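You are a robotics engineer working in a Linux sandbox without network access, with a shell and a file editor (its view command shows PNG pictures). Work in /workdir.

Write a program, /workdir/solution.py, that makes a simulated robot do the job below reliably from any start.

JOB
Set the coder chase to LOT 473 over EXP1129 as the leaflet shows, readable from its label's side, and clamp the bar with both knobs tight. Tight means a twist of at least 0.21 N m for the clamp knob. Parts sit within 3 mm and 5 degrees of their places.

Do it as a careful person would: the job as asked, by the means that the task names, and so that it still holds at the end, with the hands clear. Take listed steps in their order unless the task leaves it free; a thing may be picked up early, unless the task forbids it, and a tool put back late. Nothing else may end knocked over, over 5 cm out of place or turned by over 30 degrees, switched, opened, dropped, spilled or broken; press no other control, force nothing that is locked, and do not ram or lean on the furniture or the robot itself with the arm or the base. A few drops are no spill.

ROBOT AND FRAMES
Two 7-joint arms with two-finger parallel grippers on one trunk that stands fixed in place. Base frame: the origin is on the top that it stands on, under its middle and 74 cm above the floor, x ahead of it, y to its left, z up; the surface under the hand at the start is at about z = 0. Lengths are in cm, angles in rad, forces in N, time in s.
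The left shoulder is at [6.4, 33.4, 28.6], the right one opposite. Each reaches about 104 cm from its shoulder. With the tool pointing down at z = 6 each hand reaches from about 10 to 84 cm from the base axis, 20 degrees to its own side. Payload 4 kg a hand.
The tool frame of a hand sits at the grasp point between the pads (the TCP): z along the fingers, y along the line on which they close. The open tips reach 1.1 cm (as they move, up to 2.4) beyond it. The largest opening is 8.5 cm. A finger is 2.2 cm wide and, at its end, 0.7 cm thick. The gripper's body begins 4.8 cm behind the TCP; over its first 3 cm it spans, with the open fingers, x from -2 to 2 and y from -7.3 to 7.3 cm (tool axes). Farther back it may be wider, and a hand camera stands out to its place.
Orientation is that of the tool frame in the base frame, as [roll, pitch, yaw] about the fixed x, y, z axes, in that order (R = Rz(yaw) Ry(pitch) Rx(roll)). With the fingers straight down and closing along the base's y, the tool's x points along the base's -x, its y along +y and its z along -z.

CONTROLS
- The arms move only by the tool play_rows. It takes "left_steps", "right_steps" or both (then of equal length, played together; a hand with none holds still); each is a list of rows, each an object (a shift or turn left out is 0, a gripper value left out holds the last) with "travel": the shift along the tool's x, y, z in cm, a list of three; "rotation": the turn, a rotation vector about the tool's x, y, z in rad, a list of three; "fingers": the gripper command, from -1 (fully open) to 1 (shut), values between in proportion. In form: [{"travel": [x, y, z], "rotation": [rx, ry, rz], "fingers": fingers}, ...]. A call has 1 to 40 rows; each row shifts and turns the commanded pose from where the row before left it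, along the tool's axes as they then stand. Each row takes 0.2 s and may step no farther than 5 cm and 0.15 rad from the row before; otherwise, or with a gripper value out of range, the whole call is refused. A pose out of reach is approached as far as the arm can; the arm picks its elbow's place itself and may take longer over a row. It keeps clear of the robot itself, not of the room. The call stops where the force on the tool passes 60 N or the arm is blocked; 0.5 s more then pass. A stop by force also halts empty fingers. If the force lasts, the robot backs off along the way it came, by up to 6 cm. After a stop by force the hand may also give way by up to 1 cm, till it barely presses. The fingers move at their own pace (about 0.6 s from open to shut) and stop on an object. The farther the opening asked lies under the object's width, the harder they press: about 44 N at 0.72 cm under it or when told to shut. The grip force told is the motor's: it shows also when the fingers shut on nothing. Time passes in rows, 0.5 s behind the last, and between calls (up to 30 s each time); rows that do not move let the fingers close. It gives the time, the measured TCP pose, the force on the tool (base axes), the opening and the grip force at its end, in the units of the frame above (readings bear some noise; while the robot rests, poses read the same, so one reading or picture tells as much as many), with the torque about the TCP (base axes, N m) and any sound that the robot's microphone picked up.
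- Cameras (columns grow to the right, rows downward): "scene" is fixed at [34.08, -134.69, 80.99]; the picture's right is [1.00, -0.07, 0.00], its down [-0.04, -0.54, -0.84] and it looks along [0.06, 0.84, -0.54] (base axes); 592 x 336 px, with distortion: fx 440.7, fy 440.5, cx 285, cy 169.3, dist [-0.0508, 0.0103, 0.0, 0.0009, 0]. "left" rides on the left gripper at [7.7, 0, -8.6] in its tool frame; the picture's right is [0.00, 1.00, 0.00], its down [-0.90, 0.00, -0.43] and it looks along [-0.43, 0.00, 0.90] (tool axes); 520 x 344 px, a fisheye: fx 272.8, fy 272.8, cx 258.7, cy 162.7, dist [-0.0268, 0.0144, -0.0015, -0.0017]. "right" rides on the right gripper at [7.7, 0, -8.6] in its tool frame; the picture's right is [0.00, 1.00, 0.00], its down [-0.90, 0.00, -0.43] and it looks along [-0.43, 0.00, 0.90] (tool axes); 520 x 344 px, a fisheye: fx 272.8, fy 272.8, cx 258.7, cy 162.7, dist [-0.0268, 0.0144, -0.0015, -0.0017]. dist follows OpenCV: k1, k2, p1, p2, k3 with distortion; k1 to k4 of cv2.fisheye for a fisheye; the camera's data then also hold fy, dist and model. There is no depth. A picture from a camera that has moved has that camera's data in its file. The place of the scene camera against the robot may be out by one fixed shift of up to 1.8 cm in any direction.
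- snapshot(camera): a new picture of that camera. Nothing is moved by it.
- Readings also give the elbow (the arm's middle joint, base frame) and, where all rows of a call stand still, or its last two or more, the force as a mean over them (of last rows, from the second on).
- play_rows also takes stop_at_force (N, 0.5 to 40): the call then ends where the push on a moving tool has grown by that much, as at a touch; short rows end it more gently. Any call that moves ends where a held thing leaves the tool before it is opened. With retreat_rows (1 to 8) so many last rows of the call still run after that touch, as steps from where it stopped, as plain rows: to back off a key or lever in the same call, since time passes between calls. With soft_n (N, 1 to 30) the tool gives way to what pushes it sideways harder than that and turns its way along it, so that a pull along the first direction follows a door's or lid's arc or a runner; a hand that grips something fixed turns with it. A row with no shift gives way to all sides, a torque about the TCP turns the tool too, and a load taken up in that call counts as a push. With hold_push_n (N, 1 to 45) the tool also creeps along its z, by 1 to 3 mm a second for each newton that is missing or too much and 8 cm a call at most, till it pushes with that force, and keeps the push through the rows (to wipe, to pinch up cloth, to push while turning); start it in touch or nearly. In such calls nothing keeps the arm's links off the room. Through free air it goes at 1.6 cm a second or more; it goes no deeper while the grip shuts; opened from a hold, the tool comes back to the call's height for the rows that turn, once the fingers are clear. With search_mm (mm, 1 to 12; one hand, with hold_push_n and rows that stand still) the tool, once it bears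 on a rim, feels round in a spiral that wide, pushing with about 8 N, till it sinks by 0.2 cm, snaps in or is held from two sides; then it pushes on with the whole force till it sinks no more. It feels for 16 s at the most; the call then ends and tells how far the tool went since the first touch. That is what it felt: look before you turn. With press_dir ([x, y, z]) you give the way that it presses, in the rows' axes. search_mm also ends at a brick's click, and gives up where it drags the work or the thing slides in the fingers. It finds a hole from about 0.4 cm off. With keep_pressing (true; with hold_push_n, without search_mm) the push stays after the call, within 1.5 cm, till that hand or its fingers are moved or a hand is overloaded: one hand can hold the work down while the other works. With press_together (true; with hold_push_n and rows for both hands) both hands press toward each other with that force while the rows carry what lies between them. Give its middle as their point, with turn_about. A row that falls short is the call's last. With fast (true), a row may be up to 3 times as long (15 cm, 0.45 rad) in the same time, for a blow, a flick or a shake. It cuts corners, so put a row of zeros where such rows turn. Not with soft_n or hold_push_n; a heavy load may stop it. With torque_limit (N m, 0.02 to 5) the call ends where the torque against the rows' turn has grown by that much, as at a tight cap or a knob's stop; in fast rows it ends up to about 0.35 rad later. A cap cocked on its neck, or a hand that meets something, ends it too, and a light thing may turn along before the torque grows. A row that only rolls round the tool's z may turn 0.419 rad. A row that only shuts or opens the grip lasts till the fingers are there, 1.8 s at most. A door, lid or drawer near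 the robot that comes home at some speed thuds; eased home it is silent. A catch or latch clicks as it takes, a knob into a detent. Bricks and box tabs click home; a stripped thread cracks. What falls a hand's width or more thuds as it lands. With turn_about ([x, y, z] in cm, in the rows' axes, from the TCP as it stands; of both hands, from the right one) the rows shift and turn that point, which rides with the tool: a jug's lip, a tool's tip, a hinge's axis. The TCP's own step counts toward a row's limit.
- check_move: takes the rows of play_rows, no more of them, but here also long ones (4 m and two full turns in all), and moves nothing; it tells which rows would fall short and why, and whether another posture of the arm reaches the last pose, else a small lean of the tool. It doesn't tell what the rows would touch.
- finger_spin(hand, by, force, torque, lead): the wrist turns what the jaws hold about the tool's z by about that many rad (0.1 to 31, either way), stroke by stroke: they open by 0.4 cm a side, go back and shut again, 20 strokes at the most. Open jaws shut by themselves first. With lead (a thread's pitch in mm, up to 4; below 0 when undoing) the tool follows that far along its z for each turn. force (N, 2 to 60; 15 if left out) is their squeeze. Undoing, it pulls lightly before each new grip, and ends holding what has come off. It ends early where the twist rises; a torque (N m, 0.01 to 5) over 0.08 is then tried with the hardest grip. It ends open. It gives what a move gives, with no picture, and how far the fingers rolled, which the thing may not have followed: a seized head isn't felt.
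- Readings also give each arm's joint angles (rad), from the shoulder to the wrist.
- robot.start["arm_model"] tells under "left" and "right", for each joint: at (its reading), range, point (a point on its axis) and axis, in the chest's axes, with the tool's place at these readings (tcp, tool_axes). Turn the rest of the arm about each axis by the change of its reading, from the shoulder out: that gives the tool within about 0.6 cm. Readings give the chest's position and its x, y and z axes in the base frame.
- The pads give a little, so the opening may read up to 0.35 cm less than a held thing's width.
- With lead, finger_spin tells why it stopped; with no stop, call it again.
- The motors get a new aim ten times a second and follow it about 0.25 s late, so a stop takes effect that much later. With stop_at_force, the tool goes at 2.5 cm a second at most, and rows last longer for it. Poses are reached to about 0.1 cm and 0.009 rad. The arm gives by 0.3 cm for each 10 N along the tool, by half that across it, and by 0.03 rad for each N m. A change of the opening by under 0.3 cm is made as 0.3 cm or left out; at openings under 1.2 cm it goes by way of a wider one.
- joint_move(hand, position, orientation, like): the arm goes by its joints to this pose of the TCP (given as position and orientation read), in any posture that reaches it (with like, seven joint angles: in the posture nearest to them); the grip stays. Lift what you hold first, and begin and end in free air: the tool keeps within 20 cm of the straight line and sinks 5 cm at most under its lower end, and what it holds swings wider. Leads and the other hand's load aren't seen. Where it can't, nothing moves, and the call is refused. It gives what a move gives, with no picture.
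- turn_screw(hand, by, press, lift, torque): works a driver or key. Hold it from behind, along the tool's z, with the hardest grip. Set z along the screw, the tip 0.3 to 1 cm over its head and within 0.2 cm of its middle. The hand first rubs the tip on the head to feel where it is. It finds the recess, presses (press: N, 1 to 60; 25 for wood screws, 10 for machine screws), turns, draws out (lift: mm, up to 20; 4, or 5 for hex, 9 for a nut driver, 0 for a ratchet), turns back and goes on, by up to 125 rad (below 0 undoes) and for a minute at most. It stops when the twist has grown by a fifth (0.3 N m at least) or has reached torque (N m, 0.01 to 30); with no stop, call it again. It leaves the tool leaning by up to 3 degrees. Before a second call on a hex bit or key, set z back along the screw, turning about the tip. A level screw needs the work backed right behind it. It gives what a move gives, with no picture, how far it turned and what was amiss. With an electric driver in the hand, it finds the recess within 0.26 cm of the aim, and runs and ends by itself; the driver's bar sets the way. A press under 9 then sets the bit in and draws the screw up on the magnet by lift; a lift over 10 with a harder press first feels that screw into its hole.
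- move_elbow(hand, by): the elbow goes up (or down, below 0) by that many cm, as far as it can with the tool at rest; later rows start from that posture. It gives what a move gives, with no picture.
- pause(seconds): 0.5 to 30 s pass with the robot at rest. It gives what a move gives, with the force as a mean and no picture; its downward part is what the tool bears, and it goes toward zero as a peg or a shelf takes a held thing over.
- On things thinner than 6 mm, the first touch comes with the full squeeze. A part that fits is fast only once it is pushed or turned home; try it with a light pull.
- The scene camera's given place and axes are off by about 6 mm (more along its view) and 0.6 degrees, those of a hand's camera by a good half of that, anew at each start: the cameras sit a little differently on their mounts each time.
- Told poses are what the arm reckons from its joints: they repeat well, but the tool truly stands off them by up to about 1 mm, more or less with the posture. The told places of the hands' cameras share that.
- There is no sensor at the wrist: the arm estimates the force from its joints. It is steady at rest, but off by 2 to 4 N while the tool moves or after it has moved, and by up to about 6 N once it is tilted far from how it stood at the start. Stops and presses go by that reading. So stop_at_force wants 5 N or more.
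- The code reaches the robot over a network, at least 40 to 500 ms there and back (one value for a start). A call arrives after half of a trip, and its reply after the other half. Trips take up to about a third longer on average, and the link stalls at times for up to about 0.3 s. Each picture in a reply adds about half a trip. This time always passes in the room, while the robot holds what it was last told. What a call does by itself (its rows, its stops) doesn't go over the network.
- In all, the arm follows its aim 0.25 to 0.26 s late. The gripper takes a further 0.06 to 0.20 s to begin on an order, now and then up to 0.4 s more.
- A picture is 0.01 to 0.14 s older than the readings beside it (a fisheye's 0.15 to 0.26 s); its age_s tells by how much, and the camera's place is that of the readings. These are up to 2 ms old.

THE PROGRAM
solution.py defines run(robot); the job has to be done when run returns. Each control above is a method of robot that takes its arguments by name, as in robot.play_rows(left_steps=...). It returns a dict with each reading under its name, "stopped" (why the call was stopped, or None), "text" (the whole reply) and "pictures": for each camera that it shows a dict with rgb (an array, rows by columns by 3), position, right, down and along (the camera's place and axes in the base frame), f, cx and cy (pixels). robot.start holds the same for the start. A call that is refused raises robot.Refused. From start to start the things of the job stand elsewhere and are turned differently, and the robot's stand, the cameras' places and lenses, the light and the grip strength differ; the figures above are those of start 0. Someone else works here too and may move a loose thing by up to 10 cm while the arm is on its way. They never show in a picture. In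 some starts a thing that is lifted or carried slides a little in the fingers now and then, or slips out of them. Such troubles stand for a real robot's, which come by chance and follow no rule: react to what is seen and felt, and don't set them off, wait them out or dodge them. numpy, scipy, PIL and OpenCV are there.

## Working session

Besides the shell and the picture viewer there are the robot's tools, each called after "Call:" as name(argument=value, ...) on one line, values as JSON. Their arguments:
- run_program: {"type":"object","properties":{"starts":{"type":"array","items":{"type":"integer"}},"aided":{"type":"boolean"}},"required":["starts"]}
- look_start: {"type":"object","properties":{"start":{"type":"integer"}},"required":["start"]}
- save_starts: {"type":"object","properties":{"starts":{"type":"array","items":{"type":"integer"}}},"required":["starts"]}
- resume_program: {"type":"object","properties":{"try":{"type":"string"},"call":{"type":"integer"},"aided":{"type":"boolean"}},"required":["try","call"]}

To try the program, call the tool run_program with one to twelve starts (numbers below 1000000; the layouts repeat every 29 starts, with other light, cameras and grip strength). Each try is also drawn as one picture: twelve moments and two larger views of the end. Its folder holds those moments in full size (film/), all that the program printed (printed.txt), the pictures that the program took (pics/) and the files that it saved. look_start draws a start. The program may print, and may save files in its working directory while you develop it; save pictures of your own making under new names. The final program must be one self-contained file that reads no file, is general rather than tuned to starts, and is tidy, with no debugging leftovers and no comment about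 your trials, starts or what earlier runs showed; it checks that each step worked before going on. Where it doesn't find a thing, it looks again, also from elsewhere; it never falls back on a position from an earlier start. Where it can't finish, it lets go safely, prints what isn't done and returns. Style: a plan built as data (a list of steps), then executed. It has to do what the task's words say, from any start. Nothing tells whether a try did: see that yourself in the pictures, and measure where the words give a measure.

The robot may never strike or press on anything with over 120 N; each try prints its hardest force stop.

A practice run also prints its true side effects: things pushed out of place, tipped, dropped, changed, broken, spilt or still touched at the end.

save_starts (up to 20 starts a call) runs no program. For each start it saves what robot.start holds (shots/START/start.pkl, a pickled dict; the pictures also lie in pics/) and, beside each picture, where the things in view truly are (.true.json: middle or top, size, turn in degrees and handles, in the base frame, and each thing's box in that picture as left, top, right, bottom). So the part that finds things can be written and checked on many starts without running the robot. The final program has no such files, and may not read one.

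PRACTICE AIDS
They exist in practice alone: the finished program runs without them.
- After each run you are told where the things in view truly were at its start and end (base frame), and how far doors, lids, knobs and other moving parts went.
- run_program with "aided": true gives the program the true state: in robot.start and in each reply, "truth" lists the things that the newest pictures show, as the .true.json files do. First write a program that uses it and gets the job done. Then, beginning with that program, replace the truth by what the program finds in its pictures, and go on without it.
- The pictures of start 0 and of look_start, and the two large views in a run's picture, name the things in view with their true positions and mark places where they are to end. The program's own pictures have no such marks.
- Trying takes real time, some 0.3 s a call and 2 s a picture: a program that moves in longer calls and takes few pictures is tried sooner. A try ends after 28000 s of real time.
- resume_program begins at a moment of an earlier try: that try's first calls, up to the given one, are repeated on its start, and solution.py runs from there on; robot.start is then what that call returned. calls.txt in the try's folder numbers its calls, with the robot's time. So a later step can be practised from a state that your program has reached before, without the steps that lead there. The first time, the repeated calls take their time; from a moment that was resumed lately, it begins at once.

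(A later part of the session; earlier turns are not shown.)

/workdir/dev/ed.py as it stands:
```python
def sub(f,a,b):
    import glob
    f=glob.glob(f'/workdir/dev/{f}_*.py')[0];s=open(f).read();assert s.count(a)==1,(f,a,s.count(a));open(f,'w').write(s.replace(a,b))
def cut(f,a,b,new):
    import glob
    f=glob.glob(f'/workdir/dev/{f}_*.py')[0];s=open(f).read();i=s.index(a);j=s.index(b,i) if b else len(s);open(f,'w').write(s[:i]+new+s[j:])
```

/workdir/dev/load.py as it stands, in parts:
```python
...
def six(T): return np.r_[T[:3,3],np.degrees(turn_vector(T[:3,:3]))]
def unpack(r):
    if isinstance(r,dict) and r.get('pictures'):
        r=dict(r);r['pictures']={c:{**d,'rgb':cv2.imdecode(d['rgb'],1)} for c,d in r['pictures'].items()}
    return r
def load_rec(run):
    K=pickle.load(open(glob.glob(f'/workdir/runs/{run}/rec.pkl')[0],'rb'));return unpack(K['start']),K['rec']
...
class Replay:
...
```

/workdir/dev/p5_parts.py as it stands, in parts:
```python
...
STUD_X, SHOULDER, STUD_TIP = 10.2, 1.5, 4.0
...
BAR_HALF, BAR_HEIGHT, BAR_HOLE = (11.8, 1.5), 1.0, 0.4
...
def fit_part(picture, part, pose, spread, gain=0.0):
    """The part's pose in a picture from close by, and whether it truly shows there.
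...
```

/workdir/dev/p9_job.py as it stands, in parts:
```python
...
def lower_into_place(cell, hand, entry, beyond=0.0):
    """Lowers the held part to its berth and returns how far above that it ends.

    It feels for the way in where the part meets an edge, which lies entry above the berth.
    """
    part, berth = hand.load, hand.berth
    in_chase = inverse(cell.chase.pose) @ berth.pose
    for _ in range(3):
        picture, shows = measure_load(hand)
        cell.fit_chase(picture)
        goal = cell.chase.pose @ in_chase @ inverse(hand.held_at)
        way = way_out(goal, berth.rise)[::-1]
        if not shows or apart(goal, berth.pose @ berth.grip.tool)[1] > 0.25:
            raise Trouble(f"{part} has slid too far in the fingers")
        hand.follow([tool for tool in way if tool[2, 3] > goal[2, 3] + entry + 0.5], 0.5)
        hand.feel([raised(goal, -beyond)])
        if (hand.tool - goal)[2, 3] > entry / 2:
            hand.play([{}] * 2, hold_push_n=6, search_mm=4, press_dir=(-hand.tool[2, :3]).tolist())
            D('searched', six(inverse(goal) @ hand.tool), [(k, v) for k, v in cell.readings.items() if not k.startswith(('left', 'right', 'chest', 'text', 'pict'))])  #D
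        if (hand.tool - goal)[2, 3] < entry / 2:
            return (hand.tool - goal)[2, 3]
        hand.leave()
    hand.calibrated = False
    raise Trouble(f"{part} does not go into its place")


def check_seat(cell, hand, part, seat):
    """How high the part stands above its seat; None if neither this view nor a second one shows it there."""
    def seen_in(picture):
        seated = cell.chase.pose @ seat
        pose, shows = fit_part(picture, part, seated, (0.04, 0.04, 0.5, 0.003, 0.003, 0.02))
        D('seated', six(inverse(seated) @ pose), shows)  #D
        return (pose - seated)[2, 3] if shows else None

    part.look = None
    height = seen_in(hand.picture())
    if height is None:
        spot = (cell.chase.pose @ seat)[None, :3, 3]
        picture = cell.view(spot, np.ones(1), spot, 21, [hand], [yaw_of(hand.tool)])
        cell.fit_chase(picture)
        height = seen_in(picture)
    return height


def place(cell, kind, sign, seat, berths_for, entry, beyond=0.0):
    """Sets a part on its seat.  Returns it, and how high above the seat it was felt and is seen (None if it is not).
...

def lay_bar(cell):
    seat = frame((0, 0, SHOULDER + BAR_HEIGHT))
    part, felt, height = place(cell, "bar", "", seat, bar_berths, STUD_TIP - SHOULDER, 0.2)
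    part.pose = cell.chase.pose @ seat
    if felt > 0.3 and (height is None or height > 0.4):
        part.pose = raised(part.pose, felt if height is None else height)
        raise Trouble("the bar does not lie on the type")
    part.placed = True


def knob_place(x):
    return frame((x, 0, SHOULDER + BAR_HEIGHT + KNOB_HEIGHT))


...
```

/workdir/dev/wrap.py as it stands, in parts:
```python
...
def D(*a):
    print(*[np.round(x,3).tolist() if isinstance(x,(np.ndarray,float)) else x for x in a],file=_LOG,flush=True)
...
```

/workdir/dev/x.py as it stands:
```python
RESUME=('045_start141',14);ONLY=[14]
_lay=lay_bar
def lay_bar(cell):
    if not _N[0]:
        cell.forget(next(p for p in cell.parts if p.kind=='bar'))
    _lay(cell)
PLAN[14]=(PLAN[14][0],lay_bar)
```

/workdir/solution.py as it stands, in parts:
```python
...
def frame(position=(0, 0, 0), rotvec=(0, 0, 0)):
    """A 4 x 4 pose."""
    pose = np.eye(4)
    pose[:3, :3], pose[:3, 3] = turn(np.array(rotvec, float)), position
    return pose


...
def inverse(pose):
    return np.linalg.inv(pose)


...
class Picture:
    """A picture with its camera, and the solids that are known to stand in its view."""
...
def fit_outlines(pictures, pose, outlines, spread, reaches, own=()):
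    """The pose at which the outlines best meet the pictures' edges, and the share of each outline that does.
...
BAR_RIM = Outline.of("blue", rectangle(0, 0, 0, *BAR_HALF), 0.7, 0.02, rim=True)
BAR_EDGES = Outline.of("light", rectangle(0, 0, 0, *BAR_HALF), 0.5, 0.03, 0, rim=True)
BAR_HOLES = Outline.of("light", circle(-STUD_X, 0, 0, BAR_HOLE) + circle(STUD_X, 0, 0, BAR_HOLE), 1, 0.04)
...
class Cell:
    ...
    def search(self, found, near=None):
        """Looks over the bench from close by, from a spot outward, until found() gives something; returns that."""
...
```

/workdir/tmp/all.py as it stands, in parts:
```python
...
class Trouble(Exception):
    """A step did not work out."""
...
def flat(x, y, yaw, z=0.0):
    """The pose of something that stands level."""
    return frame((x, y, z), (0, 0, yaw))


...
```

```bash
cd /workdir; cat dev/p7_cell.py dev/p8_grips.py
```

```text
# ---------------------------------------------------------------- knowing where things are

NEEDED = collections.Counter([*"LOT473EXP1129", "bar", "knob", "knob"])
READABLE = 6.5


def aimed(spot, yaw, lean, distance, camera):
    """The tool pose that shows the spot above the fingers, at that distance from the camera."""
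    tool = pointing_down(0, 0, 0, yaw, lean)
    return shifted(tool, spot - apply(tool @ camera, np.array([0, -0.15, 0.99]) * distance))


class Cell:
    """The robot and what it knows of the bench."""

    def __init__(self, robot):
        self.robot, self.readings = robot, robot.start
        self.fixtures, self.trays, self.parts, self.pictures = list(MAST), [], [], []
        self.leaflet, self.top, self.chase = None, None, Part("chase", np.eye(4))
        self.filled, self.last_seen, self.busy = {}, {}, None
        self.bank = sign_bank()
        self.hands = [Hand(self, name) for name in ("left", "right")]

    def loose(self):
        return [p for p in self.parts if not p.placed and p is not self.chase
                and all(p is not hand.load for hand in self.hands)]

    def low_solids(self, near, without=(), reach=26):
        """The solids of the trays and parts round a pose."""
        solids = self.trays + [solid for part in self.parts if part not in without for solid in part.solids()]
        return [solid for solid in solids if solid.distance(near[:3, 3]) < reach]

    def scene_picture(self, data):
        return Picture(data, self.fixtures + [solid for hand in self.hands for solid in hand.solids()])

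    def look_round(self):
        """Both hands draw in, rise and turn; that shows the leaflet, the wall, the trays and the bench's top."""
        pictures = self.pictures or [self.scene_picture(self.robot.start["pictures"]["scene"])]
        height, spin = (46, 1.1) if len(pictures) // 7 % 2 else (38, 2.1)
        for hand in self.hands:
            bearing, _, _, now = hand.arm.polar(hand.tool)[:4]
            tools = hand.arm.from_polar(np.array([(bearing, 33, height, angle, 0, 0)
                                                  for angle in (now, math.copysign(spin, now))]))
            hand.follow(tools[:1])
            hand.hop(hand.arm.posture(tools)[1])
        pictures.append(self.scene_picture(self.robot.snapshot(camera="scene")["pictures"]["scene"]))
        for hand in self.hands:
            own, step = [hand.picture()], frame(rotvec=hand.arm.polar(hand.tool)[3] * UP)
            for _ in range(2):
                hand.follow([hand.tool @ step])
                own.append(hand.picture())
            hand.tint = np.median([picture.tint for picture in own])
            pictures += own
        self.pictures, self.leaflet = pictures, find_leaflet(pictures)
        if self.leaflet is None:
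            raise Trouble("the leaflet is not in sight")
        for picture in pictures:
            picture.blockers += leaflet_solids(self.leaflet)
        wall = find_wall(pictures, self.leaflet)
        self.fixtures = MAST + leaflet_solids(self.leaflet) + [box(wall, (-200, 0, -10), (200, 50, 200))]
        half = np.array([*TRAY_HALF, 0]) + 0.4
        self.trays = [box(tray, -half, (*half[:2], TRAY_TOP)) for tray in find_trays(pictures)]
        self.top = mosaic(pictures, REACHED, lambda p: bench_shows(p, REACHED))[0] > 0.5
        self.choose_rests()

    def choose_rests(self):
        """Each arm rests high up and swung away from the other one as far as the wall lets it."""
        for hand in self.hands:
            tools = hand.arm.from_polar(np.array([(bearing, 41, 41, 0, 0, 0) for bearing in span(1.2, 0.05)]))
            room = hand.slack(tools, FULL_OPENING, other=[])
            clear = np.linalg.norm(tools[:, :3, 3] - hand.other.arm.shoulder, axis=1)
            hand.rest = tools[np.argmax(50 * np.minimum(room, 2) + clear)]

    def view(self, targets, weights, spots, distance, hands=None, avoid=()):
        """Takes a picture from where a hand sees most of the targets sharply; avoid lists yaws already used."""
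        sharp = 0.7 * self.hands[0].last_picture.focal[0] / distance
        options = []
        for hand in hands or self.hands:
            views = list(itertools.product(spots, np.arange(0, 2 * math.pi, math.pi / 8), (0.0, 0.3, 0.7, -0.35)))
            tools = np.array([aimed(*view, distance, hand.camera) for view in views])
            postures = hand.arm.posture(tools)
            moves = np.linalg.norm((postures - hand.reading("joint angles")) * (50, 50, 30, 40, 20, 20, 25), axis=1)
            free = hand.slack(postures, hand.opening, hand.load_balls()) > 0.5
            for (_, yaw, lean), tool, move in itertools.compress(zip(views, tools, moves), free):
                picture = hand.preview(tool, hand.opening)
                gain = weights @ (picture.sees(targets) * np.clip(picture.sharpness(targets) / sharp, 0, 1) ** 4)
                effort = move + 150 * abs(lean - 0.1)
                fresh = min([abs(wrap(yaw - used)) for used in avoid] + [2.0]) / 2
                options.append((gain * fresh / (1 + effort / 400), hand, tool))
        for worth, hand, tool in sorted(options, key=lambda option: -option[0])[:12]:
            with contextlib.suppress(Trouble):
                if worth > 0:
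                    hand.travel(tool)
                    return hand.picture()
        raise Trouble("no camera gets a view")

    def forget(self, part):
        """The part is not where it was thought to be; older pictures would mislead the search for it."""
        D('forget', str(part), xyy(part.pose))  #D
        if part in self.parts:
            self.parts.remove(part)
        self.last_seen[part.sign or part.kind], self.pictures = part.pose, []

    def take_in(self, picture):
        """Notes and returns the blocks and knobs that a picture shows; forgets parts where it shows the bare bench."""
        fixed = self.trays + [solid for part in self.parts if part not in self.loose() for solid in part.solids()]
        for part in self.loose():
            face = part.face()
            if (picture.sharpness(face).min() > 5 and picture.sees(face, fixed).all()
                    and bench_shows(picture, face).all() and np.ptp(picture.at(picture.light, face)) < 0.25):
                self.forget(part)
        shown = []
        for seen in find_blocks(picture, self.bank) + find_knobs(picture, fixed):
            foot = seen.pose[:3, 3] * (1, 1, 0.6)
            if any(tray.distance(foot) < 0 for tray in self.trays):
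                seen.sign = "spare"
            elif any(solid.distance(foot) < 0.4 for solid in fixed + self.fixtures):
                continue
            same = [p for p in self.loose() if p.kind == seen.kind and apart(p.pose, seen.pose)[0] < 1.9]
            if not same:
                D('new', seen.kind, seen.sign, xyy(seen.pose), seen.match, seen.sharpness)  #D
                self.parts.append(seen)
            elif same[0] not in shown and seen.sharpness > min(same[0].sharpness, READABLE):
                seen.pose = min(seen.likes(seen.pose), key=lambda pose: apart(pose, same[0].pose)[1])
                vars(same[0]).update(vars(seen))
            shown += same[:1] or [seen]
        return shown

    def lacking(self):
        return NEEDED - collections.Counter(part.sign or part.kind for part in self.parts)

    def spot_plates(self):
        """Tells the chase and the bar, where they are not known, from all the latest pictures together."""
        if self.pictures and self.chase not in self.parts:
            pose, score = find_chase(self.pictures)
            D('chase', xyy(pose), score)  #D
            if score > 70:
                self.move_chase(pose)
                for hand in self.hands:
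                    hand.calibrated = False
                self.parts = [part for part in self.parts if part.placed
                              or self.chase.solids()[0].distance(part.pose[:3, 3] * (1, 1, 0)) > 0] + [self.chase]
        if self.pictures and self.chase in self.parts and self.lacking()["bar"]:
            pose, score = find_bar(self.pictures, self.chase.pose, self.chase.solids() + self.trays)
            D('bar', xyy(pose), score)  #D
            if score > 90:
                self.parts.append(Part("bar", pose))

    def search(self, found, near=None):
        """Looks over the bench from close by, from a spot outward, until found() gives something; returns that."""
        points = apply(self.leaflet, lattice(span(57, 3), np.arange(-57, 12, 3), TYPE_HEIGHT)).reshape(-1, 3)
        points = points[np.all([solid.distance(points) > 1 for solid in self.fixtures + self.trays], axis=0)]
        centre = apply(self.leaflet, (0, -20, 0)) if near is None else near[:3, 3]
        away = np.linalg.norm(points - centre, axis=1)
        weights = 1 / (1 + (away / (40 if near is None else 12)) ** 4)
        on_top = cv2.morphologyEx(self.top.astype(np.uint8), cv2.MORPH_CLOSE, np.ones((41, 41), np.uint8))
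        weights *= 0.05 + on_top[lattice_index(REACHED, points)]
        crowd = np.exp(-(np.linalg.norm(points[:, None] - points, axis=-1) / 10) ** 2)
        for _ in range(24):
            self.spot_plates()
            result = found()
            if result:
                return result
            order = np.argsort(-crowd @ weights)
            try:
                picture = self.view(points, weights, points[order[[0, 6]]], 30)
            except Trouble:
                weights *= 1 - crowd[order[0]]
                continue
            self.pictures = self.pictures[-20:] + [picture]
            if self.chase in self.parts:
                self.take_in(picture)
            weights *= np.where(picture.sees(points) & (picture.sharpness(points) > READABLE), 0.03,
                                1 - 0.4 * crowd[order[0]])
        return found()

    def over_chase(self, kinds=("type", "bar", "knob")):
        """The solids that stand up from the chase's plate: its studs and the parts of these kinds that are set."""
        return self.chase.solids()[1:] + [solid for part in self.parts if part.placed and part.kind in kinds
                                          for solid in part.solids()]

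    def on_chase(self):
        """The same in the chase's axes."""
        return [Box(inverse(self.chase.pose) @ solid.pose, solid.half) for solid in self.over_chase()]

    def fit_chase(self, picture):
        """Corrects the chase's pose, and that of what is set in it, from a picture taken above it.

        A full chase has no pockets to go by.  Its signs then tell the pose or, if hidden, its outline confirms it.
        """
        pose, spread = None, np.array([0.3, 0.3, 0.02, 0.001, 0.001, 0.02])
        if len(self.filled) >= len(POCKETS) - 1:
            above = copy.copy(picture)
            above.blockers = picture.blockers + self.over_chase(("bar", "knob"))
            pose, spread = fit_type(above, self.chase.pose, self.filled), spread / 10
        if pose is None:
            pose, met = fit_outlines([picture], self.chase.pose, chase_outlines(self.filled), spread, (0.5, 0.25, 0.15),
                                     self.on_chase())
            D('chase met', met)  #D
            if met[:2].sum() < (1.1 if len(self.filled) < 8 else 0.55):
                self.forget(self.chase)
                raise Trouble("the chase is not where it was")
        D('chase fit', six(inverse(self.chase.pose) @ pose))  #D
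        self.move_chase(pose)

    def move_chase(self, pose):
        for part in self.parts:
            if part.placed:
                part.pose = pose @ inverse(self.chase.pose) @ part.pose
        self.chase.pose = pose

    def calibrate(self, hand):
        """Finds how the hand's camera truly sits on its mount, from pictures of the chase from all round."""
        targets = apply(self.chase.pose, lattice(span(12, 2), span(5, 2.5))).reshape(-1, 3)
        pictures = []
        for x, distance in ((-4, 27), (4, 27), (0, 21), (0, 24)):
            used = [yaw_of(picture.tool) for picture in pictures]
            pictures.append(self.view(targets, np.ones(len(targets)), apply(self.chase.pose, [(x, 0, 0)]), distance,
                                      [hand], used))
        pose = flat(*self.chase.pose[:2, 3], yaw_of(self.chase.pose), CHASE_TOP)
        pose = pose if self.filled else label_in_front(pictures, pose)
        mount, pose, met = fit_mount(pictures, pose, chase_outlines(self.filled), self.on_chase())
        D('mount', hand.name, six(mount), six(pose), met)  #D
        if met < 0.62:
            self.forget(self.chase)
            raise Trouble("the chase is not where it was")
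        hand.mount, hand.calibrated = mount, True
        self.move_chase(pose)


# ---------------------------------------------------------------- choosing grips

RELAY_COST = 3.0
STROKE_ANGLE = 2 * math.pi / 5


@dataclass(eq=False)
class Grip:
    """The tool's pose in a part's axes, the width between the fingers, and how much is to be said against it."""
    tool: np.ndarray
    width: float
    cost: float


def pinch(point, yaw, lean, beyond, width, cost):
    """The grip whose finger tips reach so far beyond a point of the part."""
    return Grip(pointing_down(*point, yaw, lean) @ frame((0, 0, beyond - tip_reach(width))), width, cost)


def block_grips():
    """The best grip takes the head by its ends, a little to the right, so the fingers pass the block set before it."""
    for quarter in range(4):
        yaw, width = quarter * math.pi / 2, 2 * HEAD_HALF[1 - quarter % 2]
        if quarter % 2 == 0:
            yield pinch((0.25, 0, -0.75), yaw, 0, 0.45, width, 0)
        for lean in (0, 0.16, 0.32, 0.48, 0.64, 0.79, -0.16, -0.32, -0.55, -0.79):
            yield pinch((0, 0, -0.75), yaw, lean, 0.15, width, 0.5 + 2 * abs(lean) + (lean < 0))


def fallen_grips():
    """Aslant, a lying block can be stood up and one on its head laid down; other grips only move it elsewhere."""
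    for quarter, side in itertools.product(range(4), (1, -1)):
        yaw, across = quarter * math.pi / 2, 1 - quarter % 2
        for lean, cost in ((0.79, 0), (0.68, 0.3), (0.9, 0.3), (1.2, 1), (1.57, 1), (1.95, 1.2), (2.36, 1.5)):
            yield pinch((0, 0, -0.75), yaw, side * lean, -0.1, 2 * HEAD_HALF[across], cost)
        for lean, cost in ((2.36, 0), (2.75, 1)):
            yield pinch((0, 0, -2.7), yaw, side * lean, 0.1, 2 * SHANK_HALF[across], cost)
        for lean in (0, 0.5, -0.5):
            lengthways = pinch((0, 0, 0), side * math.pi / 2, lean, 0, TYPE_HEIGHT, 1.5 + abs(lean))
            lengthways.tool = flat(0, 0, yaw, -TYPE_HEIGHT / 2) @ frame(rotvec=(0, math.pi / 2, 0)) @ lengthways.tool
            yield lengthways


GRIPS = {
    "type": list(block_grips()),
    "fallen": list(fallen_grips()),
    "bar": [pinch((x, 0, -0.5), 0, lean, 0.22 - 0.8 * lean, 2 * BAR_HALF[1], x - 1.8 + 8 * lean)
            for x in (1.8, 3.2, 4.6) for lean in (0, 0.2)],
    "knob": [pinch((0, 0, 0.45 * abs(lean) - 0.95), 0, lean, 0.3, 3.0, 5 * abs(lean))
             for lean in (0, 0.25, -0.25, 0.5, 0.65, 0.79)],
}
BAR_END_GRIPS = [pinch((x, 0, -0.5), 0, 0, 0.22, 2 * BAR_HALF[1], abs(x) / 4) for x in (-11.5, -9.5, -7, 7, 9.5, 11.5)]


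@dataclass(eq=False)
class Berth:
    """A hand at a part that has the given pose, with the opening and the way out for which there is room."""
    hand: Hand
    grip: Grip
    pose: np.ndarray
    opening: float
    rise: float
    cost: float

    def way_in(self, pose=None):
        return way_out((self.pose if pose is None else pose) @ self.grip.tool, self.rise)[::-1]


def from_above(pose, grip):
    return (pose @ grip.tool)[2, 2] < -0.6


def berths(cell, part, poses, hands=None, grips=None, plays=(2.0, 1.2, 0.7), rises=(4.3, 1.0), cost=0.0, nearer=0.0):
    """All the ways in which a hand can stand at the part, were it at one of these poses.

    With nearer, the fingers may come that much closer to the things round it.
    """
    among, found = [solid.grown(-nearer) for solid in cell.low_solids(poses[0], [part])], []
    for hand, pose, grip in itertools.product(hands or cell.hands, poses, grips or GRIPS[part.kind]):
        tool, load = pose @ grip.tool, part.balls(inverse(grip.tool))
        if not from_above(pose, grip) or hand.arm.room(hand.arm.posture(tool[None]))[0] < 0:
            continue
        for rise, play in itertools.product(rises, plays):
            way = way_out(tool, rise)
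            slack = min(hand.slack(way, grip.width + play, among=among).min(),
                        hand.slack(way[:1], grip.width, among=among)[0])
            if slack > 0 and hand.slack(way[-1:], grip.width + play, load)[0] > -1:
                reach = hand.arm.room(hand.arm.posture(way)).min()
                price = cost + grip.cost + 0.5 * (plays[0] - play) + 0.2 * (rises[0] - rise) + max(1 - 8 * reach, 0)
                found.append(Berth(hand, grip, pose, grip.width + play, rise, price + hand.shunned(way[-1])))
                break
    return sorted(found, key=lambda berth: berth.cost)


def first_of(found, purpose):
    if not found:
        raise Trouble(f"no hand has room to {purpose}")
    return found[0]


def taking_berths(cell, part, poses, hands=None, grips=None):
    return berths(cell, part, poses, hands, grips) or berths(cell, part, poses, hands, grips, (0.6,), nearer=0.4)


def free_spots(cell, part, towards):
    """Spots of bare bench with room to set the part down and take it up again, the handiest first."""
    radius = 15 if part.kind == "bar" else 5
    bare = cv2.erode(cv2.morphologyEx(cell.top.astype(np.uint8), cv2.MORPH_CLOSE, np.ones((13, 13), np.uint8)),
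                     cv2.getStructuringElement(cv2.MORPH_ELLIPSE, (21, 21)))
    spots = REACHED[::6, ::6][bare[::6, ::6] > 0]
    solids = cell.fixtures + [hand.arm.column()[0] for hand in cell.hands] + cell.low_solids(part.pose, [part], 200)
    room = np.min([solid.distance(spots + 2 * UP) for solid in solids], axis=0)
    detour = np.linalg.norm(spots - part.pose[:3, 3], axis=1) + np.linalg.norm(spots - towards[:3, 3], axis=1)
    order = np.argsort(detour - 8 * np.minimum(room, radius + 3))
    return spots[order][room[order] > (3 if part.kind == "bar" else radius)]


def resting_poses(cell, part, spot, rest):
    """The poses in which the part has room to rest on that spot."""
    solids = cell.low_solids(frame(spot), [part]) + cell.fixtures
    poses = [flat(*spot[:2], yaw) @ rest for yaw in np.arange(0, 2 * math.pi, math.pi / 4)]
    return [pose for pose in poses if min(solid.distance(part.balls(pose)[:, :3]).min() for solid in solids) > 3]


def roomy_berths(cell, part, poses, hands=None, grips=None):
    return berths(cell, part, poses, hands, grips, (2.0,), (4.3,))


@dataclass
class Carry:
    """A hand takes a part at one berth and leaves it at another."""
    cost: float = math.inf
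    take: Berth = None
    leave: Berth = None

    def or_cheaper(self, cell, take, leave, later=0.0):
        hand = take.hand
        spin = np.ptp(hand.arm.posture(np.array([take.pose, leave.pose]) @ take.grip.tool)[:, 6])
        cost = take.cost + leave.cost + later + 0.4 * (hand is not cell.busy) + (not hand.calibrated) + 0.05 * spin
        return Carry(cost, take, leave) if cost < self.cost else self


def plan_relay(cell, part, takes, rest, towards, onward, best, fair):
    """The best carry so far, or a cheaper one to a free spot, where onward(pose) tells the cost of going on.

    The longer the search lasts, the more it settles for above a fair cost.
    """
    takes = [take for take in takes if from_above(rest, take.grip)][:6]
    for count, spot in enumerate(free_spots(cell, part, towards)[:150] if takes else ()):
        if best.cost < fair + count / 15:
            break
        for pose in resting_poses(cell, part, spot, rest):
            later = onward(pose) + RELAY_COST
            for take in takes if later < best.cost else ():
                for leave in roomy_berths(cell, part, [pose], [take.hand], [take.grip]):
                    best = best.or_cheaper(cell, take, leave, later)
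    return best


def plan_carry(cell, part, takes, ends):
    """How to carry the part to one of the ends, or to a free spot for a change of grip."""
    def onward(pose):
        return next((again.cost + end.cost for end in ends[:4]
                     for again in roomy_berths(cell, part, part.likes(pose), [end.hand], [end.grip])), math.inf)

    best = Carry()
    if not ends:
        raise Trouble(f"no hand has room to set {part}")
    for take, end in itertools.product(takes, ends):
        if take.hand is end.hand and take.grip is end.grip:
            best = best.or_cheaper(cell, take, end)
    fair = takes[0].cost + ends[0].cost + ends[0].grip.cost + RELAY_COST + 1.5
    best = plan_relay(cell, part, takes, UPRIGHT[part.kind], ends[0].pose, onward, best, fair)
    if best.take is None:
        raise Trouble(f"there is no way to carry {part}")
    return best


def plan_righting(cell, part, takes):
    """How to stand a fallen block up or, failing that, to lay it where that can be done."""
    aslant = [grip for grip in GRIPS["fallen"] if from_above(UPRIGHT["type"], grip)]
    best = Carry()
    for rest, grips in ((UPRIGHT["type"], GRIPS["type"][:1]), (LYING[0], aslant), (LYING[1], aslant)):
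        def onward(pose):
            return min((berth.cost for berth in roomy_berths(cell, part, part.likes(pose), None, grips)),
                       default=math.inf)
        best = plan_relay(cell, part, takes, rest, part.pose, onward, best, RELAY_COST + 4)
        if best.take is not None:
            return best
    raise Trouble(f"there is no way to turn {part} over")


def spare_berth(cell, hand):
    """Where the hand can put the part that it holds on the bench."""
    part, grip = hand.load, hand.berth.grip
    rest = next(rest for rest in (UPRIGHT.get(part.kind, UPRIGHT["type"]), *LYING, ON_ITS_HEAD,
                                  *(lying @ flat(0, 0, math.pi) for lying in LYING)) if from_above(rest, grip))
    for spot in free_spots(cell, part, part.pose)[:100]:
        poses = resting_poses(cell, part, spot, rest)
        found = poses and [berth for berth in roomy_berths(cell, part, poses, [hand], [grip])
                           if not hand.shunned(berth.way_in()[0])]
        if found:
            return min(found, key=lambda berth: berth.cost + apart(berth.pose, part.pose)[1])
    raise Trouble(f"there is no room to put {part} down")


def pocket_berths(cell, part, seat):
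    """Where the fingers have no room beside the other blocks, they let go above them and the block slides home."""
    found = berths(cell, part, [seat], plays=(0.8,), rises=(3.0,))
    for short in (1.15, 1.5):
        early = berths(cell, part, [raised(seat, short)], plays=(0.8,), rises=(3 - short,), cost=4 * short)
        found += [berth for berth in early if not any(b.hand is berth.hand and b.grip is berth.grip for b in found)]
    return sorted(found, key=lambda berth: berth.cost)


def bar_berths(cell, part, seat):
    return berths(cell, part, part.likes(seat), plays=(1.2,), rises=(3.3,))


def knob_berths(cell, part, seat):
    return berths(cell, part, part.likes(seat), None, GRIPS["knob"][:4], (1.2,), (3.0,))


def stroke(knob, grip):
    """The tool's poses as it turns a knob clockwise, from half a stroke before its pose to half a stroke behind."""
    return np.array([knob @ flat(0, 0, -angle) @ grip.tool for angle in span(STROKE_ANGLE / 2, STROKE_ANGLE / 10)])


def turning_berths(cell, part, seat):
    """The berths at a knob on its stud that leave room for a stroke, the roomiest first."""
    found, among = [], cell.low_solids(seat, [part])
    for berth in knob_berths(cell, part, seat):
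        hand, tools = berth.hand, stroke(berth.pose, berth.grip)
        if hand.slack(tools, berth.opening, among=among).min() > 0:
            room = hand.slack(np.array([raised(tool, 2) for tool in tools]), berth.opening, among=[]).min()
            berth.cost += max(1 - room / 2, 0) + 0.3 * (hand is not cell.busy) + 1.0 * (not hand.calibrated)
            found.append(berth)
    return sorted(found, key=lambda berth: berth.cost)
```

```bash
cd /workdir; cat dev/load.py dev/wrap.py dev/build.sh; sed -n 150,292p dev/p3_picture.py
```

```text
import sys,pickle,glob,json,time
src=''.join(open(f).read() for f in sorted(glob.glob('/workdir/dev/p[0-9]*.py')))
exec(compile(src,'/workdir/tmp/all.py','exec')); open('/workdir/tmp/all.py','w').write(src)
np.set_printoptions(precision=2,suppress=True,linewidth=170)
def tool_from(r,h):
    T=np.eye(4);T[:3,3]=r[h+'_position'];T[:3,:3]=Rotation.from_euler('xyz',r[h+'_orientation']).as_matrix();return T
def mkpic(c,data,r,arms):
    bl=list(MAST)
    for h,A in arms.items():
        T=tool_from(r,h)
        if h==c: bl+=A.solids(T,np.array(r[h+'_elbow']))[:3]+finger_boxes(T,r[h+'_gripper_width'])
        else: bl+=A.solids(T,np.array(r[h+'_elbow']))+finger_boxes(T,r[h+'_gripper_width'])+[rod(apply(T,(0,0,-13)),apply(T,(7,0,-13)),5)]
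    p=Picture(data,bl);p.name=c;return p
def start_pics(st):
    arms={h:Arm(h,st) for h in('left','right')}
    return [mkpic(c,d,st,arms) for c,d in st['pictures'].items()]
def run_pics(path):
    K=pickle.load(open(path,'rb'));st=K['start'];arms={h:Arm(h,st) for h in('left','right')}
    return start_pics(st),[mkpic(p[0],p[1],p[2],arms) for p in K['pics']]
def xyy(T): return np.array([T[0,3],T[1,3],math.degrees(yaw_of(T))])
def truth(s):
    T={}
    for c in ['scene','right','left']:
        for t in json.load(open(f'/workdir/shots/{s%29}/pics/000_{c}.true.json'))['things']: T[(t['name'],tuple(t['centre']))]=t
    return list(T.values())
def draw(p,pts,s=2,col=(0,255,255),im=None):
    if im is None: im=cv2.resize(p.rgb[...,::-1].astype(np.uint8),None,fx=s,fy=s,interpolation=cv2.INTER_CUBIC)
    uv=p.project(np.asarray(pts,float).reshape(-1,3))
    for u in uv[p.inside(uv)]: cv2.circle(im,(int(round((u[0]+.5)*s-.5)),int(round((u[1]+.5)*s-.5))),1,col,-1)
    return im
NAMES={'letter l':'L','letter o':'O','letter t':'T','four':'4','seven':'7','three':'3','letter e':'E','letter x':'X','letter p':'P','one':'1','two':'2','nine':'9'}
def tname(t): return NAMES.get(t['name'].replace(' type block',''),t['name'].split()[-1])
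def tpose(t): return flat(*t['centre'][:2],math.radians(t['yaw']),t['foot_top_z'][1] if 'chase' not in t['name'] else 2.5)
def D(*a): print(*[np.round(x,3).tolist() if isinstance(x,(np.ndarray,float)) else x for x in a])
def six(T): return np.r_[T[:3,3],np.degrees(turn_vector(T[:3,:3]))]
def unpack(r):
    if isinstance(r,dict) and r.get('pictures'):
        r=dict(r);r['pictures']={c:{**d,'rgb':cv2.imdecode(d['rgb'],1)} for c,d in r['pictures'].items()}
    return r
def load_rec(run):
    K=pickle.load(open(glob.glob(f'/workdir/runs/{run}/rec.pkl')[0],'rb'));return unpack(K['start']),K['rec']
def rec_pics(run):
    st,rec=load_rec(run);arms={h:Arm(h,st) for h in('left','right')};r=st;out={}
    for i,(k,a,x) in enumerate(rec):
        if k=='snapshot':
            p=out[i+1]=mkpic(a['camera'],unpack(x)['pictures'][a['camera']],r,arms);p.readings=r;p.number=i+1
            if p.name!='scene': p.tool=p.told@inverse(Picture(st['pictures'][p.name],[]).told)@tool_from(st,p.name)
        elif k!='check_move' and isinstance(x,dict): r=x
    return out
class End(BaseException): pass
class Replay:
    class Refused(Exception): pass
    def __init__(s,run,upto=10**9): s.start,s.rec=load_rec(run);s.i=0;s.upto=upto
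    def __getattr__(s,k):
        def f(**a):
            if s.i>=min(len(s.rec),s.upto): raise End()
            n,_,r=s.rec[s.i];s.i+=1
            if n!=k: raise End(f'diverged at {s.i}: {k} vs {n}')
            if isinstance(r,str): raise s.Refused(r)
            return unpack(r)
        return f
import pickle,time,os
_run=run
_LOG=open('log.txt','w');_N=[0]
def D(*a):
    print(*[np.round(x,3).tolist() if isinstance(x,(np.ndarray,float)) else x for x in a],file=_LOG,flush=True)
def xyy(T): return np.array([T[0,3],T[1,3],T[2,3],math.degrees(yaw_of(T))])
def six(T): return np.r_[T[:3,3],np.degrees(turn_vector(T[:3,:3]))]
RESUME=globals().get('RESUME');ONLY=globals().get('ONLY')
def SKIP(cell,index):
    if RESUME:
        if index<RESUME[1]: return True
        if index==RESUME[1]:
            class U(pickle.Unpickler):
                def persistent_load(s,k): return {'robot':cell.robot,'cell':cell,'bank':cell.bank}.get(k) if k in('robot','cell','bank') else globals()[k]
            vars(cell).update(U(open(f'/workdir/runs/{RESUME[0]}/state{index}.pkl','rb')).load())
            cell.readings=cell.robot.start if 'left_position' in cell.robot.start else cell.readings
    if ONLY and index not in ONLY: return True
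    D('=====',index,PLAN[index][0],cell.readings['time'],'call',_N[0])
    if index:
        class P(pickle.Pickler):
            def persistent_id(s,o):
                if o is cell.robot: return 'robot'
                if o is cell: return 'cell'
                if o is cell.bank: return 'bank'
                if isinstance(o,type) and globals().get(o.__name__) is o and o.__module__==Cell.__module__: return o.__name__
        d=dict(vars(cell));d['pictures']=[];d['readings']={k:v for k,v in cell.readings.items() if k!='pictures'}
        keep=[h.last_picture for h in cell.hands]
        for h in cell.hands:
            h.last_picture=p=copy.copy(h.last_picture);p.rgb=np.zeros(p.rgb.shape[:2]+(0,));p.blue=p.light=None
        P(open(f'state{index}.pkl','wb')).dump(d)
        for h,p in zip(cell.hands,keep): h.last_picture=p
def run(robot):
    rec=[];t0=time.time()
    def pack(r):
        r=dict(r)
        if r.get('pictures'): r['pictures']={c:{**d,'rgb':cv2.imencode('.png',d['rgb'])[1]} for c,d in r['pictures'].items()}
        return r
    class R:
        start=robot.start; Refused=robot.Refused
        def __getattr__(s,k):
            def f(**a):
                _N[0]+=1
                try: r=getattr(robot,k)(**a)
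                except robot.Refused as e:
                    rec.append((k,a,str(e)));D('#',len(rec),k,'REFUSED',e);raise
                rec.append((k,a,pack(r)))
                if r.get('sound') or r.get('sounds'): D('#',len(rec),'SOUND',r.get('sound') or r.get('sounds'))
                if k=='check_move':
                    if 'fall short' in r['text']: D('#',len(rec),r['text'][:5],r['text'].split('(',1)[-1][:100])
                elif k=='snapshot': D('#',len(rec),'snap',a['camera'])
                elif k!='play_rows' or r.get('stopped'): D('#',len(rec),k,{x:y for x,y in a.items() if 'steps' not in x and x not in('position','orientation','like')},(r.get('stopped') or '').split('; the commanded')[0][:160],r.get('time'))
                return r
            return f
    r=R()
    if RESUME:
        r.start={**pickle.load(open(f'/workdir/runs/{RESUME[0]}/rec.pkl','rb'))['start'],**{k:v for k,v in robot.start.items() if k not in('pictures','arm_model')}}
        r.start['pictures']={c:{**d,'rgb':cv2.imdecode(d['rgb'],1)} for c,d in r.start['pictures'].items()}
    try: _run(r)
    finally:
        D('real',round(time.time()-t0),'cpu',round(time.process_time()))
        pickle.dump({'start':pack(r.start),'rec':rec},open('rec.pkl','wb'))
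#!/bin/bash
# dev/build.sh final  -> tidy file;  dev/build.sh [extra.py] -> with recorder
cd /workdir
if [ "$1" = final ]; then cat dev/p[0-9]*.py | grep -v '#D$' > solution.py; else cat dev/p[0-9]*.py "$@" dev/wrap.py > solution.py; fi
python3 -c "import ast;ast.parse(open('solution.py').read())"; wc -l solution.py
    @staticmethod
    def of(channel, sides, step, least, sign=1, rim=False):
        """From sides (a, b) that go anticlockwise round an area; sign is 1 where the value is higher outside.

        With sign 0 it may be higher on either side.  Of a rim, only the sides far from the camera count.
        """
        points, along = [], []
        for a, b in np.array(sides, float):
            length = np.linalg.norm(b - a)
            count = max(1, round(length / step))
            points += [a + (b - a) * (i + 0.5) / count for i in range(count)]
            along += [(b - a) / length] * count
        rising = (sign or 1) * np.cross(along, UP)
        return Outline(channel, np.array(points), np.array(along), rising, least, rim, not sign)


def rectangle(x, y, z, half_x, half_y, trim=0.25):
    """Its four sides, without the corners."""
    corners = np.array([(x - half_x, y - half_y, z), (x + half_x, y - half_y, z),
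                        (x + half_x, y + half_y, z), (x - half_x, y + half_y, z)])
    sides = []
    for a, b in zip(corners, np.roll(corners, -1, axis=0)):
        cut = trim * (b - a) / np.linalg.norm(b - a)
        sides.append((a + cut, b - cut))
    return sides


def circle(x, y, z, radius, count=16):
    corners = [(x + radius * math.cos(a), y + radius * math.sin(a), z) for a in np.linspace(0, 2 * math.pi, count + 1)]
    return list(zip(corners, corners[1:]))


@dataclass
class Sighting:
    """Where a picture shows the points of an outline; only the place across each edge counts."""
    picture: Picture
    points: np.ndarray
    pixels: np.ndarray
    across: np.ndarray
    sought: int

    def errors(self, pose, camera=None):
        return ((self.picture.project(apply(pose, self.points), camera) - self.pixels) * self.across).sum(axis=1)


def sight(picture, pose, outline, reach, own=()):
    """Looks for each point of the outline up to reach from where it should show."""
    seen = picture.sees(apply(pose, outline.points), [Box(pose @ b.pose, b.half) for b in own])
    if outline.rim:
        seen &= ((apply(inverse(pose), picture.eye) - outline.points) * np.cross(outline.along, UP)).sum(axis=1) < 0
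    points = outline.points[seen]
    if not len(points):
        return Sighting(picture, points, np.zeros((0, 2)), np.zeros((0, 2)), 0)
    pixels = picture.project(apply(pose, points))
    along, rising = (picture.project(apply(pose, points + 0.1 * way[seen])) - pixels
                     for way in (outline.along, outline.rising))
    along /= np.linalg.norm(along, axis=1, keepdims=True)
    across = along[:, ::-1] * (1, -1)
    scale = (across * rising).sum(axis=1)
    across *= np.sign(scale)[:, None]
    reaches = np.maximum(np.abs(scale) * 10 * reach, 1.5)[:, None]
    offsets = span(reaches.max() + 1.5, 0.25)
    line = pixels[:, None] + across[:, None] * offsets[:, None]
    image = getattr(picture, outline.channel)
    profile = sum(picture.sample(image, line + along[:, None] * s) for s in (-1, 0, 1)) / 3
    slope = np.gradient(cv2.GaussianBlur(profile, (9, 1), 2.0), axis=1) * 4
    slope = np.abs(slope) if outline.either else slope
    peak = (slope > np.roll(slope, 1, 1)) & (slope >= np.roll(slope, -1, 1)) & (np.abs(offsets) <= reaches)
    worth = np.where(peak & (slope > outline.least), slope * (1 - 0.6 * (offsets / reaches) ** 2), 0)
    rows = np.flatnonzero(worth.max(axis=1) > 0)
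    columns = worth[rows].argmax(axis=1)
    before, top, after = (slope[rows, columns + k] for k in (-1, 0, 1))
    found = offsets[columns] + 0.125 * (before - after) / (before - 2 * top + after)
    return Sighting(picture, points[rows], pixels[rows] + across[rows] * found[:, None], across[rows], len(points))


def nudged(pose, values):
    return pose @ frame(values[:3], values[3:6])


def best_fit(errors, spread, starts, weight):
    """The six values that make the errors least, sought from the best of some shifts; each counts in its spread."""
    start = min((np.r_[shift / (spread[:3] + 1e-9), 0, 0, 0] for shift in starts),
                key=lambda values: np.linalg.norm(errors(values)))
    return least_squares(lambda v: np.concatenate([v - 10, weight * errors(v - 10)]), start + 10, diff_step=0.002,
                         max_nfev=25).x - 10


def softened(errors, scale):
    """Errors that count less and less beyond the scale."""
    return np.sign(errors) * np.sqrt(np.log1p((errors / scale) ** 2))


def fit_outlines(pictures, pose, outlines, spread, reaches, own=()):
    """The pose at which the outlines best meet the pictures' edges, and the share of each outline that does.

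    spread says how far the pose may be off along and about its own axes.
    """
    spread, values = np.array(spread, float), np.zeros(6)
    for reach in reaches:
        groups = [[sight(p, nudged(pose, values * spread), outline, reach, own) for p in pictures]
                  for outline in outlines]

        def errors(v):
            moved = nudged(pose, v * spread)
            return np.concatenate([v] + [softened(s.errors(moved), max(4 * reach, 0.7)) for g in groups for s in g])
        values = least_squares(errors, values, max_nfev=15).x
    pose = nudged(pose, values * spread)
    met = [sum((np.abs(s.errors(pose)) < max(4 * reaches[-1], 1.0)).sum() for s in group)
           / max(sum(s.sought for s in group), 8) for group in groups]
    return pose, np.array(met)


def fit_mount(pictures, pose, outlines, own):
    """How a camera truly sits on its mount, from its pictures of one thing that stands on the bench.

    The result is the camera's correction, the thing's pose and the least share of its outlines that a picture meets.
    The arm may be a little off its told pose in each picture.
    """
    spread = np.array([(0.4, 0.4, 0.4, 0.008, 0.008, 0.008), (1, 1, 0.03, 0.002, 0.002, 0.05)]
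                      + [(0.06, 0.06, 0.06, 0.002, 0.002, 0.002)] * len(pictures))

    def poses(values):
        mount, moved, *offs = (nudged(np.eye(4), row) for row in values.reshape(-1, 6) * spread)
        return mount, pose @ moved, [picture.told @ off @ mount for picture, off in zip(pictures, offs)]

    def misses(values):
        _, thing, cameras = poses(values)
        return [np.concatenate([s.errors(thing, camera) for s in group]) for group, camera in zip(groups, cameras)]

    values = np.zeros(spread.size)
    for reach in (0.9, 0.6, 0.35, 0.2, 0.15):
        _, thing, cameras = poses(values)
        for picture, camera in zip(pictures, cameras):
            picture.pose = camera
        groups = [[sight(picture, thing, outline, reach, own) for outline in outlines] for picture in pictures]
        values = least_squares(lambda v: np.r_[v, softened(np.concatenate(misses(v)), max(4 * reach, 0.6))], values,
                               max_nfev=15).x
    met = [(np.abs(miss) < 1).sum() / max(sum(s.sought for s in group), 8)
           for miss, group in zip(misses(values), groups)]
    return *poses(values)[:2], min(met)
```

```bash
cd /workdir; mkdir -p tmp/w && cd tmp/w && cat > ../cock.py <<'E'
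exec(open('/workdir/dev/load.py').read())
import re,types
samples=[]
# normal runs
class Dummy: pass
for run_ in sorted(glob.glob('/workdir/runs/041_*'))+sorted(glob.glob('/workdir/runs/036_*')):
    r=run_.split('/')[-1]
    try: n=int(re.search(r'===== 15 .* call (\d+)',open(run_+'/log.txt').read()).group(1))
    except Exception: continue
    class U(pickle.Unpickler):
        def persistent_load(s,k): return Dummy() if k in('robot','cell','bank') else globals()[k]
    try: d=U(open(run_+'/state15.pkl','rb')).load()
    except Exception as e: print(r,e);continue
    st,rec=load_rec(r);i=n
    while rec[i-1][0]!='snapshot': i-=1
    cam=rec[i-1][1]['camera'];h=[h for h in d['hands'] if h.name==cam][0]
    lp=h.last_picture
    p=Picture(unpack(rec[i-1][2])['pictures'][cam],lp.blockers,h.tint);p.pose=lp.pose
    samples.append((r,p,d['chase'].pose@frame((0,0,2.5))))
# cocked
ns={'__name__':'m'};exec(compile(open('/workdir/runs/046_start141/solution.py').read(),'s','exec'),ns)
_f=ns['fit_part']
def hook(picture,part,pose,spread,gain=0.0):
    if part.kind=='bar' and spread[0]==0.04: samples.append(('cocked',picture,pose))
    return _f(picture,part,pose,spread,gain)
ns['fit_part']=hook
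R=Replay('046_start141');R.start={**R.start}
try: ns['run'](R)
except End as e: print('end',e)
for r,p,seated in samples:
    out=[]
    for sp in ((0.04,0.04,0.5,0.003,0.003,0.02),(0.04,0.04,1.0,0.003,0.08,0.02)):
        for reaches in ((0.3,0.15),) if sp[2]==0.5 else ((0.6,0.3,0.15),):
            pose,met=fit_outlines([p],seated,[BAR_RIM,BAR_EDGES,BAR_HOLES],sp,reaches)
            s=six(inverse(seated)@pose);out.append(f'z {s[2]:5.2f} tilt {s[4]:5.1f} {met}')
    print(r,*out)
E
python3 ../cock.py 2>&1 | tail -40
```

```text
lay the bar over the studs: the bar does not lie on the type
lay the bar over the studs: the bar was not gripped
lay the bar over the studs: the bar does not lie on the type
lay the bar over the studs: the bar was not gripped
The chase is set and clamped.
041_start132 z  0.08 tilt  -0.1 [0.07 0.96 0.31] z  0.20 tilt  -0.8 [0.09 0.95 0.31]
041_start133 z  0.07 tilt  -0.0 [0.04 0.99 0.5 ] z  0.06 tilt  -0.1 [0.04 0.98 0.5 ]
041_start134 z  0.13 tilt   0.1 [0.16 0.89 0.25] z  0.22 tilt   0.6 [0.16 0.86 0.25]
041_start135 z  0.12 tilt   0.1 [0.19 0.97 0.47] z  0.17 tilt   0.4 [0.18 0.96 0.47]
041_start136 z  0.12 tilt  -0.0 [0.16 0.98 0.44] z  0.12 tilt  -0.1 [0.16 0.98 0.41]
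041_start137 z -0.01 tilt   0.0 [0.16 0.98 0.41] z  0.00 tilt   0.2 [0.16 0.98 0.44]
041_start138 z  0.05 tilt   0.1 [0.07 0.99 0.28] z  0.14 tilt   0.7 [0.07 0.95 0.28]
041_start139 z  0.15 tilt   0.1 [0.23 0.91 0.47] z  0.28 tilt   1.0 [0.23 0.91 0.5 ]
041_start140 z  0.05 tilt  -0.0 [0.16 0.99 0.5 ] z  0.07 tilt  -0.2 [0.16 0.99 0.5 ]
041_start141 z  0.23 tilt  -0.0 [0.05 0.9  0.44] z  0.30 tilt  -0.3 [0.05 0.87 0.47]
036_start116 z  0.17 tilt  -0.1 [0.3  0.92 0.44] z  0.22 tilt  -0.4 [0.28 0.9  0.44]
036_start120 z  0.12 tilt  -0.0 [0.35 0.99 0.38] z  0.13 tilt  -0.2 [0.36 0.97 0.41]
036_start122 z  0.19 tilt  -0.1 [0.34 0.88 0.28] z  0.35 tilt  -1.4 [0.39 0.86 0.5 ]
036_start123 z  0.13 tilt   0.2 [0.11 0.9  0.5 ] z  0.30 tilt   1.4 [0.12 0.92 0.47]
036_start124 z  0.06 tilt  -0.0 [0.06 0.98 0.19] z  0.30 tilt   1.3 [0.07 0.92 0.25]
036_start126 z  0.09 tilt   0.1 [0.18 0.88 0.34] z  0.17 tilt   0.7 [0.18 0.86 0.34]
036_start127 z  0.10 tilt   0.0 [0.19 0.97 0.5 ] z  0.12 tilt   0.1 [0.2  0.97 0.5 ]
036_start128 z -0.01 tilt   0.0 [0.15 0.98 0.62] z  0.02 tilt   0.2 [0.15 0.98 0.75]
036_start129 z  0.04 tilt  -0.1 [0.08 0.99 0.28] z  0.07 tilt  -0.5 [0.09 0.98 0.38]
036_start130 z  0.04 tilt   0.1 [0.16 0.91 0.66] z  0.23 tilt   1.4 [0.18 0.9  0.84]
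036_start131 z  0.13 tilt  -0.1 [0.23 0.92 0.44] z  0.33 tilt  -1.3 [0.26 0.84 0.59]
cocked z  1.34 tilt   0.1 [0.03 0.76 0.47] z  1.27 tilt   3.9 [0.   0.98 0.81]
cocked z  1.32 tilt   0.2 [0.05 0.75 0.5 ] z  1.28 tilt   3.5 [0.05 0.95 1.  ]
cocked z  0.32 tilt   0.1 [0.14 0.53 0.44] z  1.18 tilt   5.7 [0.13 0.93 0.78]
```

```bash
cd /workdir; cat > tmp/e.py <<'E'
exec(open('/workdir/dev/ed.py').read())
sub('p9','''    It feels for the way in where the part meets an edge, which lies entry above the berth.
    """
    part, berth = hand.load, hand.berth
    in_chase = inverse(cell.chase.pose) @ berth.pose
    for _ in range(3):
''','''    It feels for the way in where the part meets an edge, which lies entry above the berth.  The bar has to go all
    the way, since one of its ends may still rest on a stud.
    """
    part, berth = hand.load, hand.berth
    in_chase, deep_enough = inverse(cell.chase.pose) @ berth.pose, 0.35 if part.kind == "bar" else entry / 2
    for twist in (0, 0.008, -0.008):
''')
sub('p9','goal = cell.chase.pose @ in_chase @ inverse(hand.held_at)','goal = cell.chase.pose @ in_chase @ flat(0, 0, twist) @ inverse(hand.held_at)')
sub('p9','if (hand.tool - goal)[2, 3] > entry / 2:','if (hand.tool - goal)[2, 3] > deep_enough:')
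sub('p9','if (hand.tool - goal)[2, 3] < entry / 2:','if (hand.tool - goal)[2, 3] < deep_enough:')
sub('p9','''    """How high the part stands above its seat; None if neither this view nor a second one shows it there."""
    def seen_in(picture):
        seated = cell.chase.pose @ seat
        pose, shows = fit_part(picture, part, seated, (0.04, 0.04, 0.5, 0.003, 0.003, 0.02))
        D('seated', six(inverse(seated) @ pose), shows)  #D
''','''    """How high the part stands above its seat; None if neither this view nor a second one shows it there.

    The bar may lie aslant on the studs, so its pose is noted.
    """
    def seen_in(picture):
        seated = cell.chase.pose @ seat
        rise, slant = (1.2, 0.08) if part.kind == "bar" else (0.5, 0.003)
        pose, shows = fit_part(picture, part, seated, (0.04, 0.04, rise, 0.003, slant, 0.02))
        D('seated', six(inverse(seated) @ pose), shows)  #D
        if shows and part.kind == "bar":
            part.pose = pose
''')
cut('p9','def lay_bar','def knob_place','''def lay_bar(cell):
    seat = frame((0, 0, SHOULDER + BAR_HEIGHT))
    part, _, height = place(cell, "bar", "", seat, bar_berths, STUD_TIP - SHOULDER, 0.2)
    if height is not None and height > 0.7:
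        raise Trouble("the bar does not lie on the type")
    part.pose, part.placed = cell.chase.pose @ seat, True


''')
E
python3 tmp/e.py; cat dev/ed.py; grep -n "def lay_bar" -A12 dev/p9_job.py; grep -n "reaches = " dev/p5_parts.py; dev/build.sh dev/x.py
```

```text
def sub(f,a,b):
    import glob
    f=glob.glob(f'/workdir/dev/{f}_*.py')[0];s=open(f).read();assert s.count(a)==1,(f,a,s.count(a));open(f,'w').write(s.replace(a,b))
def cut(f,a,b,new):
    import glob
    f=glob.glob(f'/workdir/dev/{f}_*.py')[0];s=open(f).read();i=s.index(a);j=s.index(b,i) if b else len(s);open(f,'w').write(s[:i]+new+s[j:])
359:def lay_bar(cell):
360-    seat = frame((0, 0, SHOULDER + BAR_HEIGHT))
361-    part, _, height = place(cell, "bar", "", seat, bar_berths, STUD_TIP - SHOULDER, 0.2)
362-    if height is not None and height > 0.7:
363-        raise Trouble("the bar does not lie on the type")
364-    part.pose, part.placed = cell.chase.pose @ seat, True
365-
366-
367-def knob_place(x):
368-    return frame((x, 0, SHOULDER + BAR_HEIGHT + KNOB_HEIGHT))
369-
370-
371-def put_knob(cell, x):
418:        reaches = [reach for reach in (1.2, 0.6, 0.3, 0.15) if reach <= 2 * max(spread[1], spread[2] / 2, 0.15)]
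2364 solution.py
```

```bash
cd /workdir; sed -i 's/rise, slant = (1.2, 0.08)/rise, slant = (1.0, 0.08)/' dev/p9_job.py; dev/build.sh dev/x.py
```

```text
2364 solution.py
```

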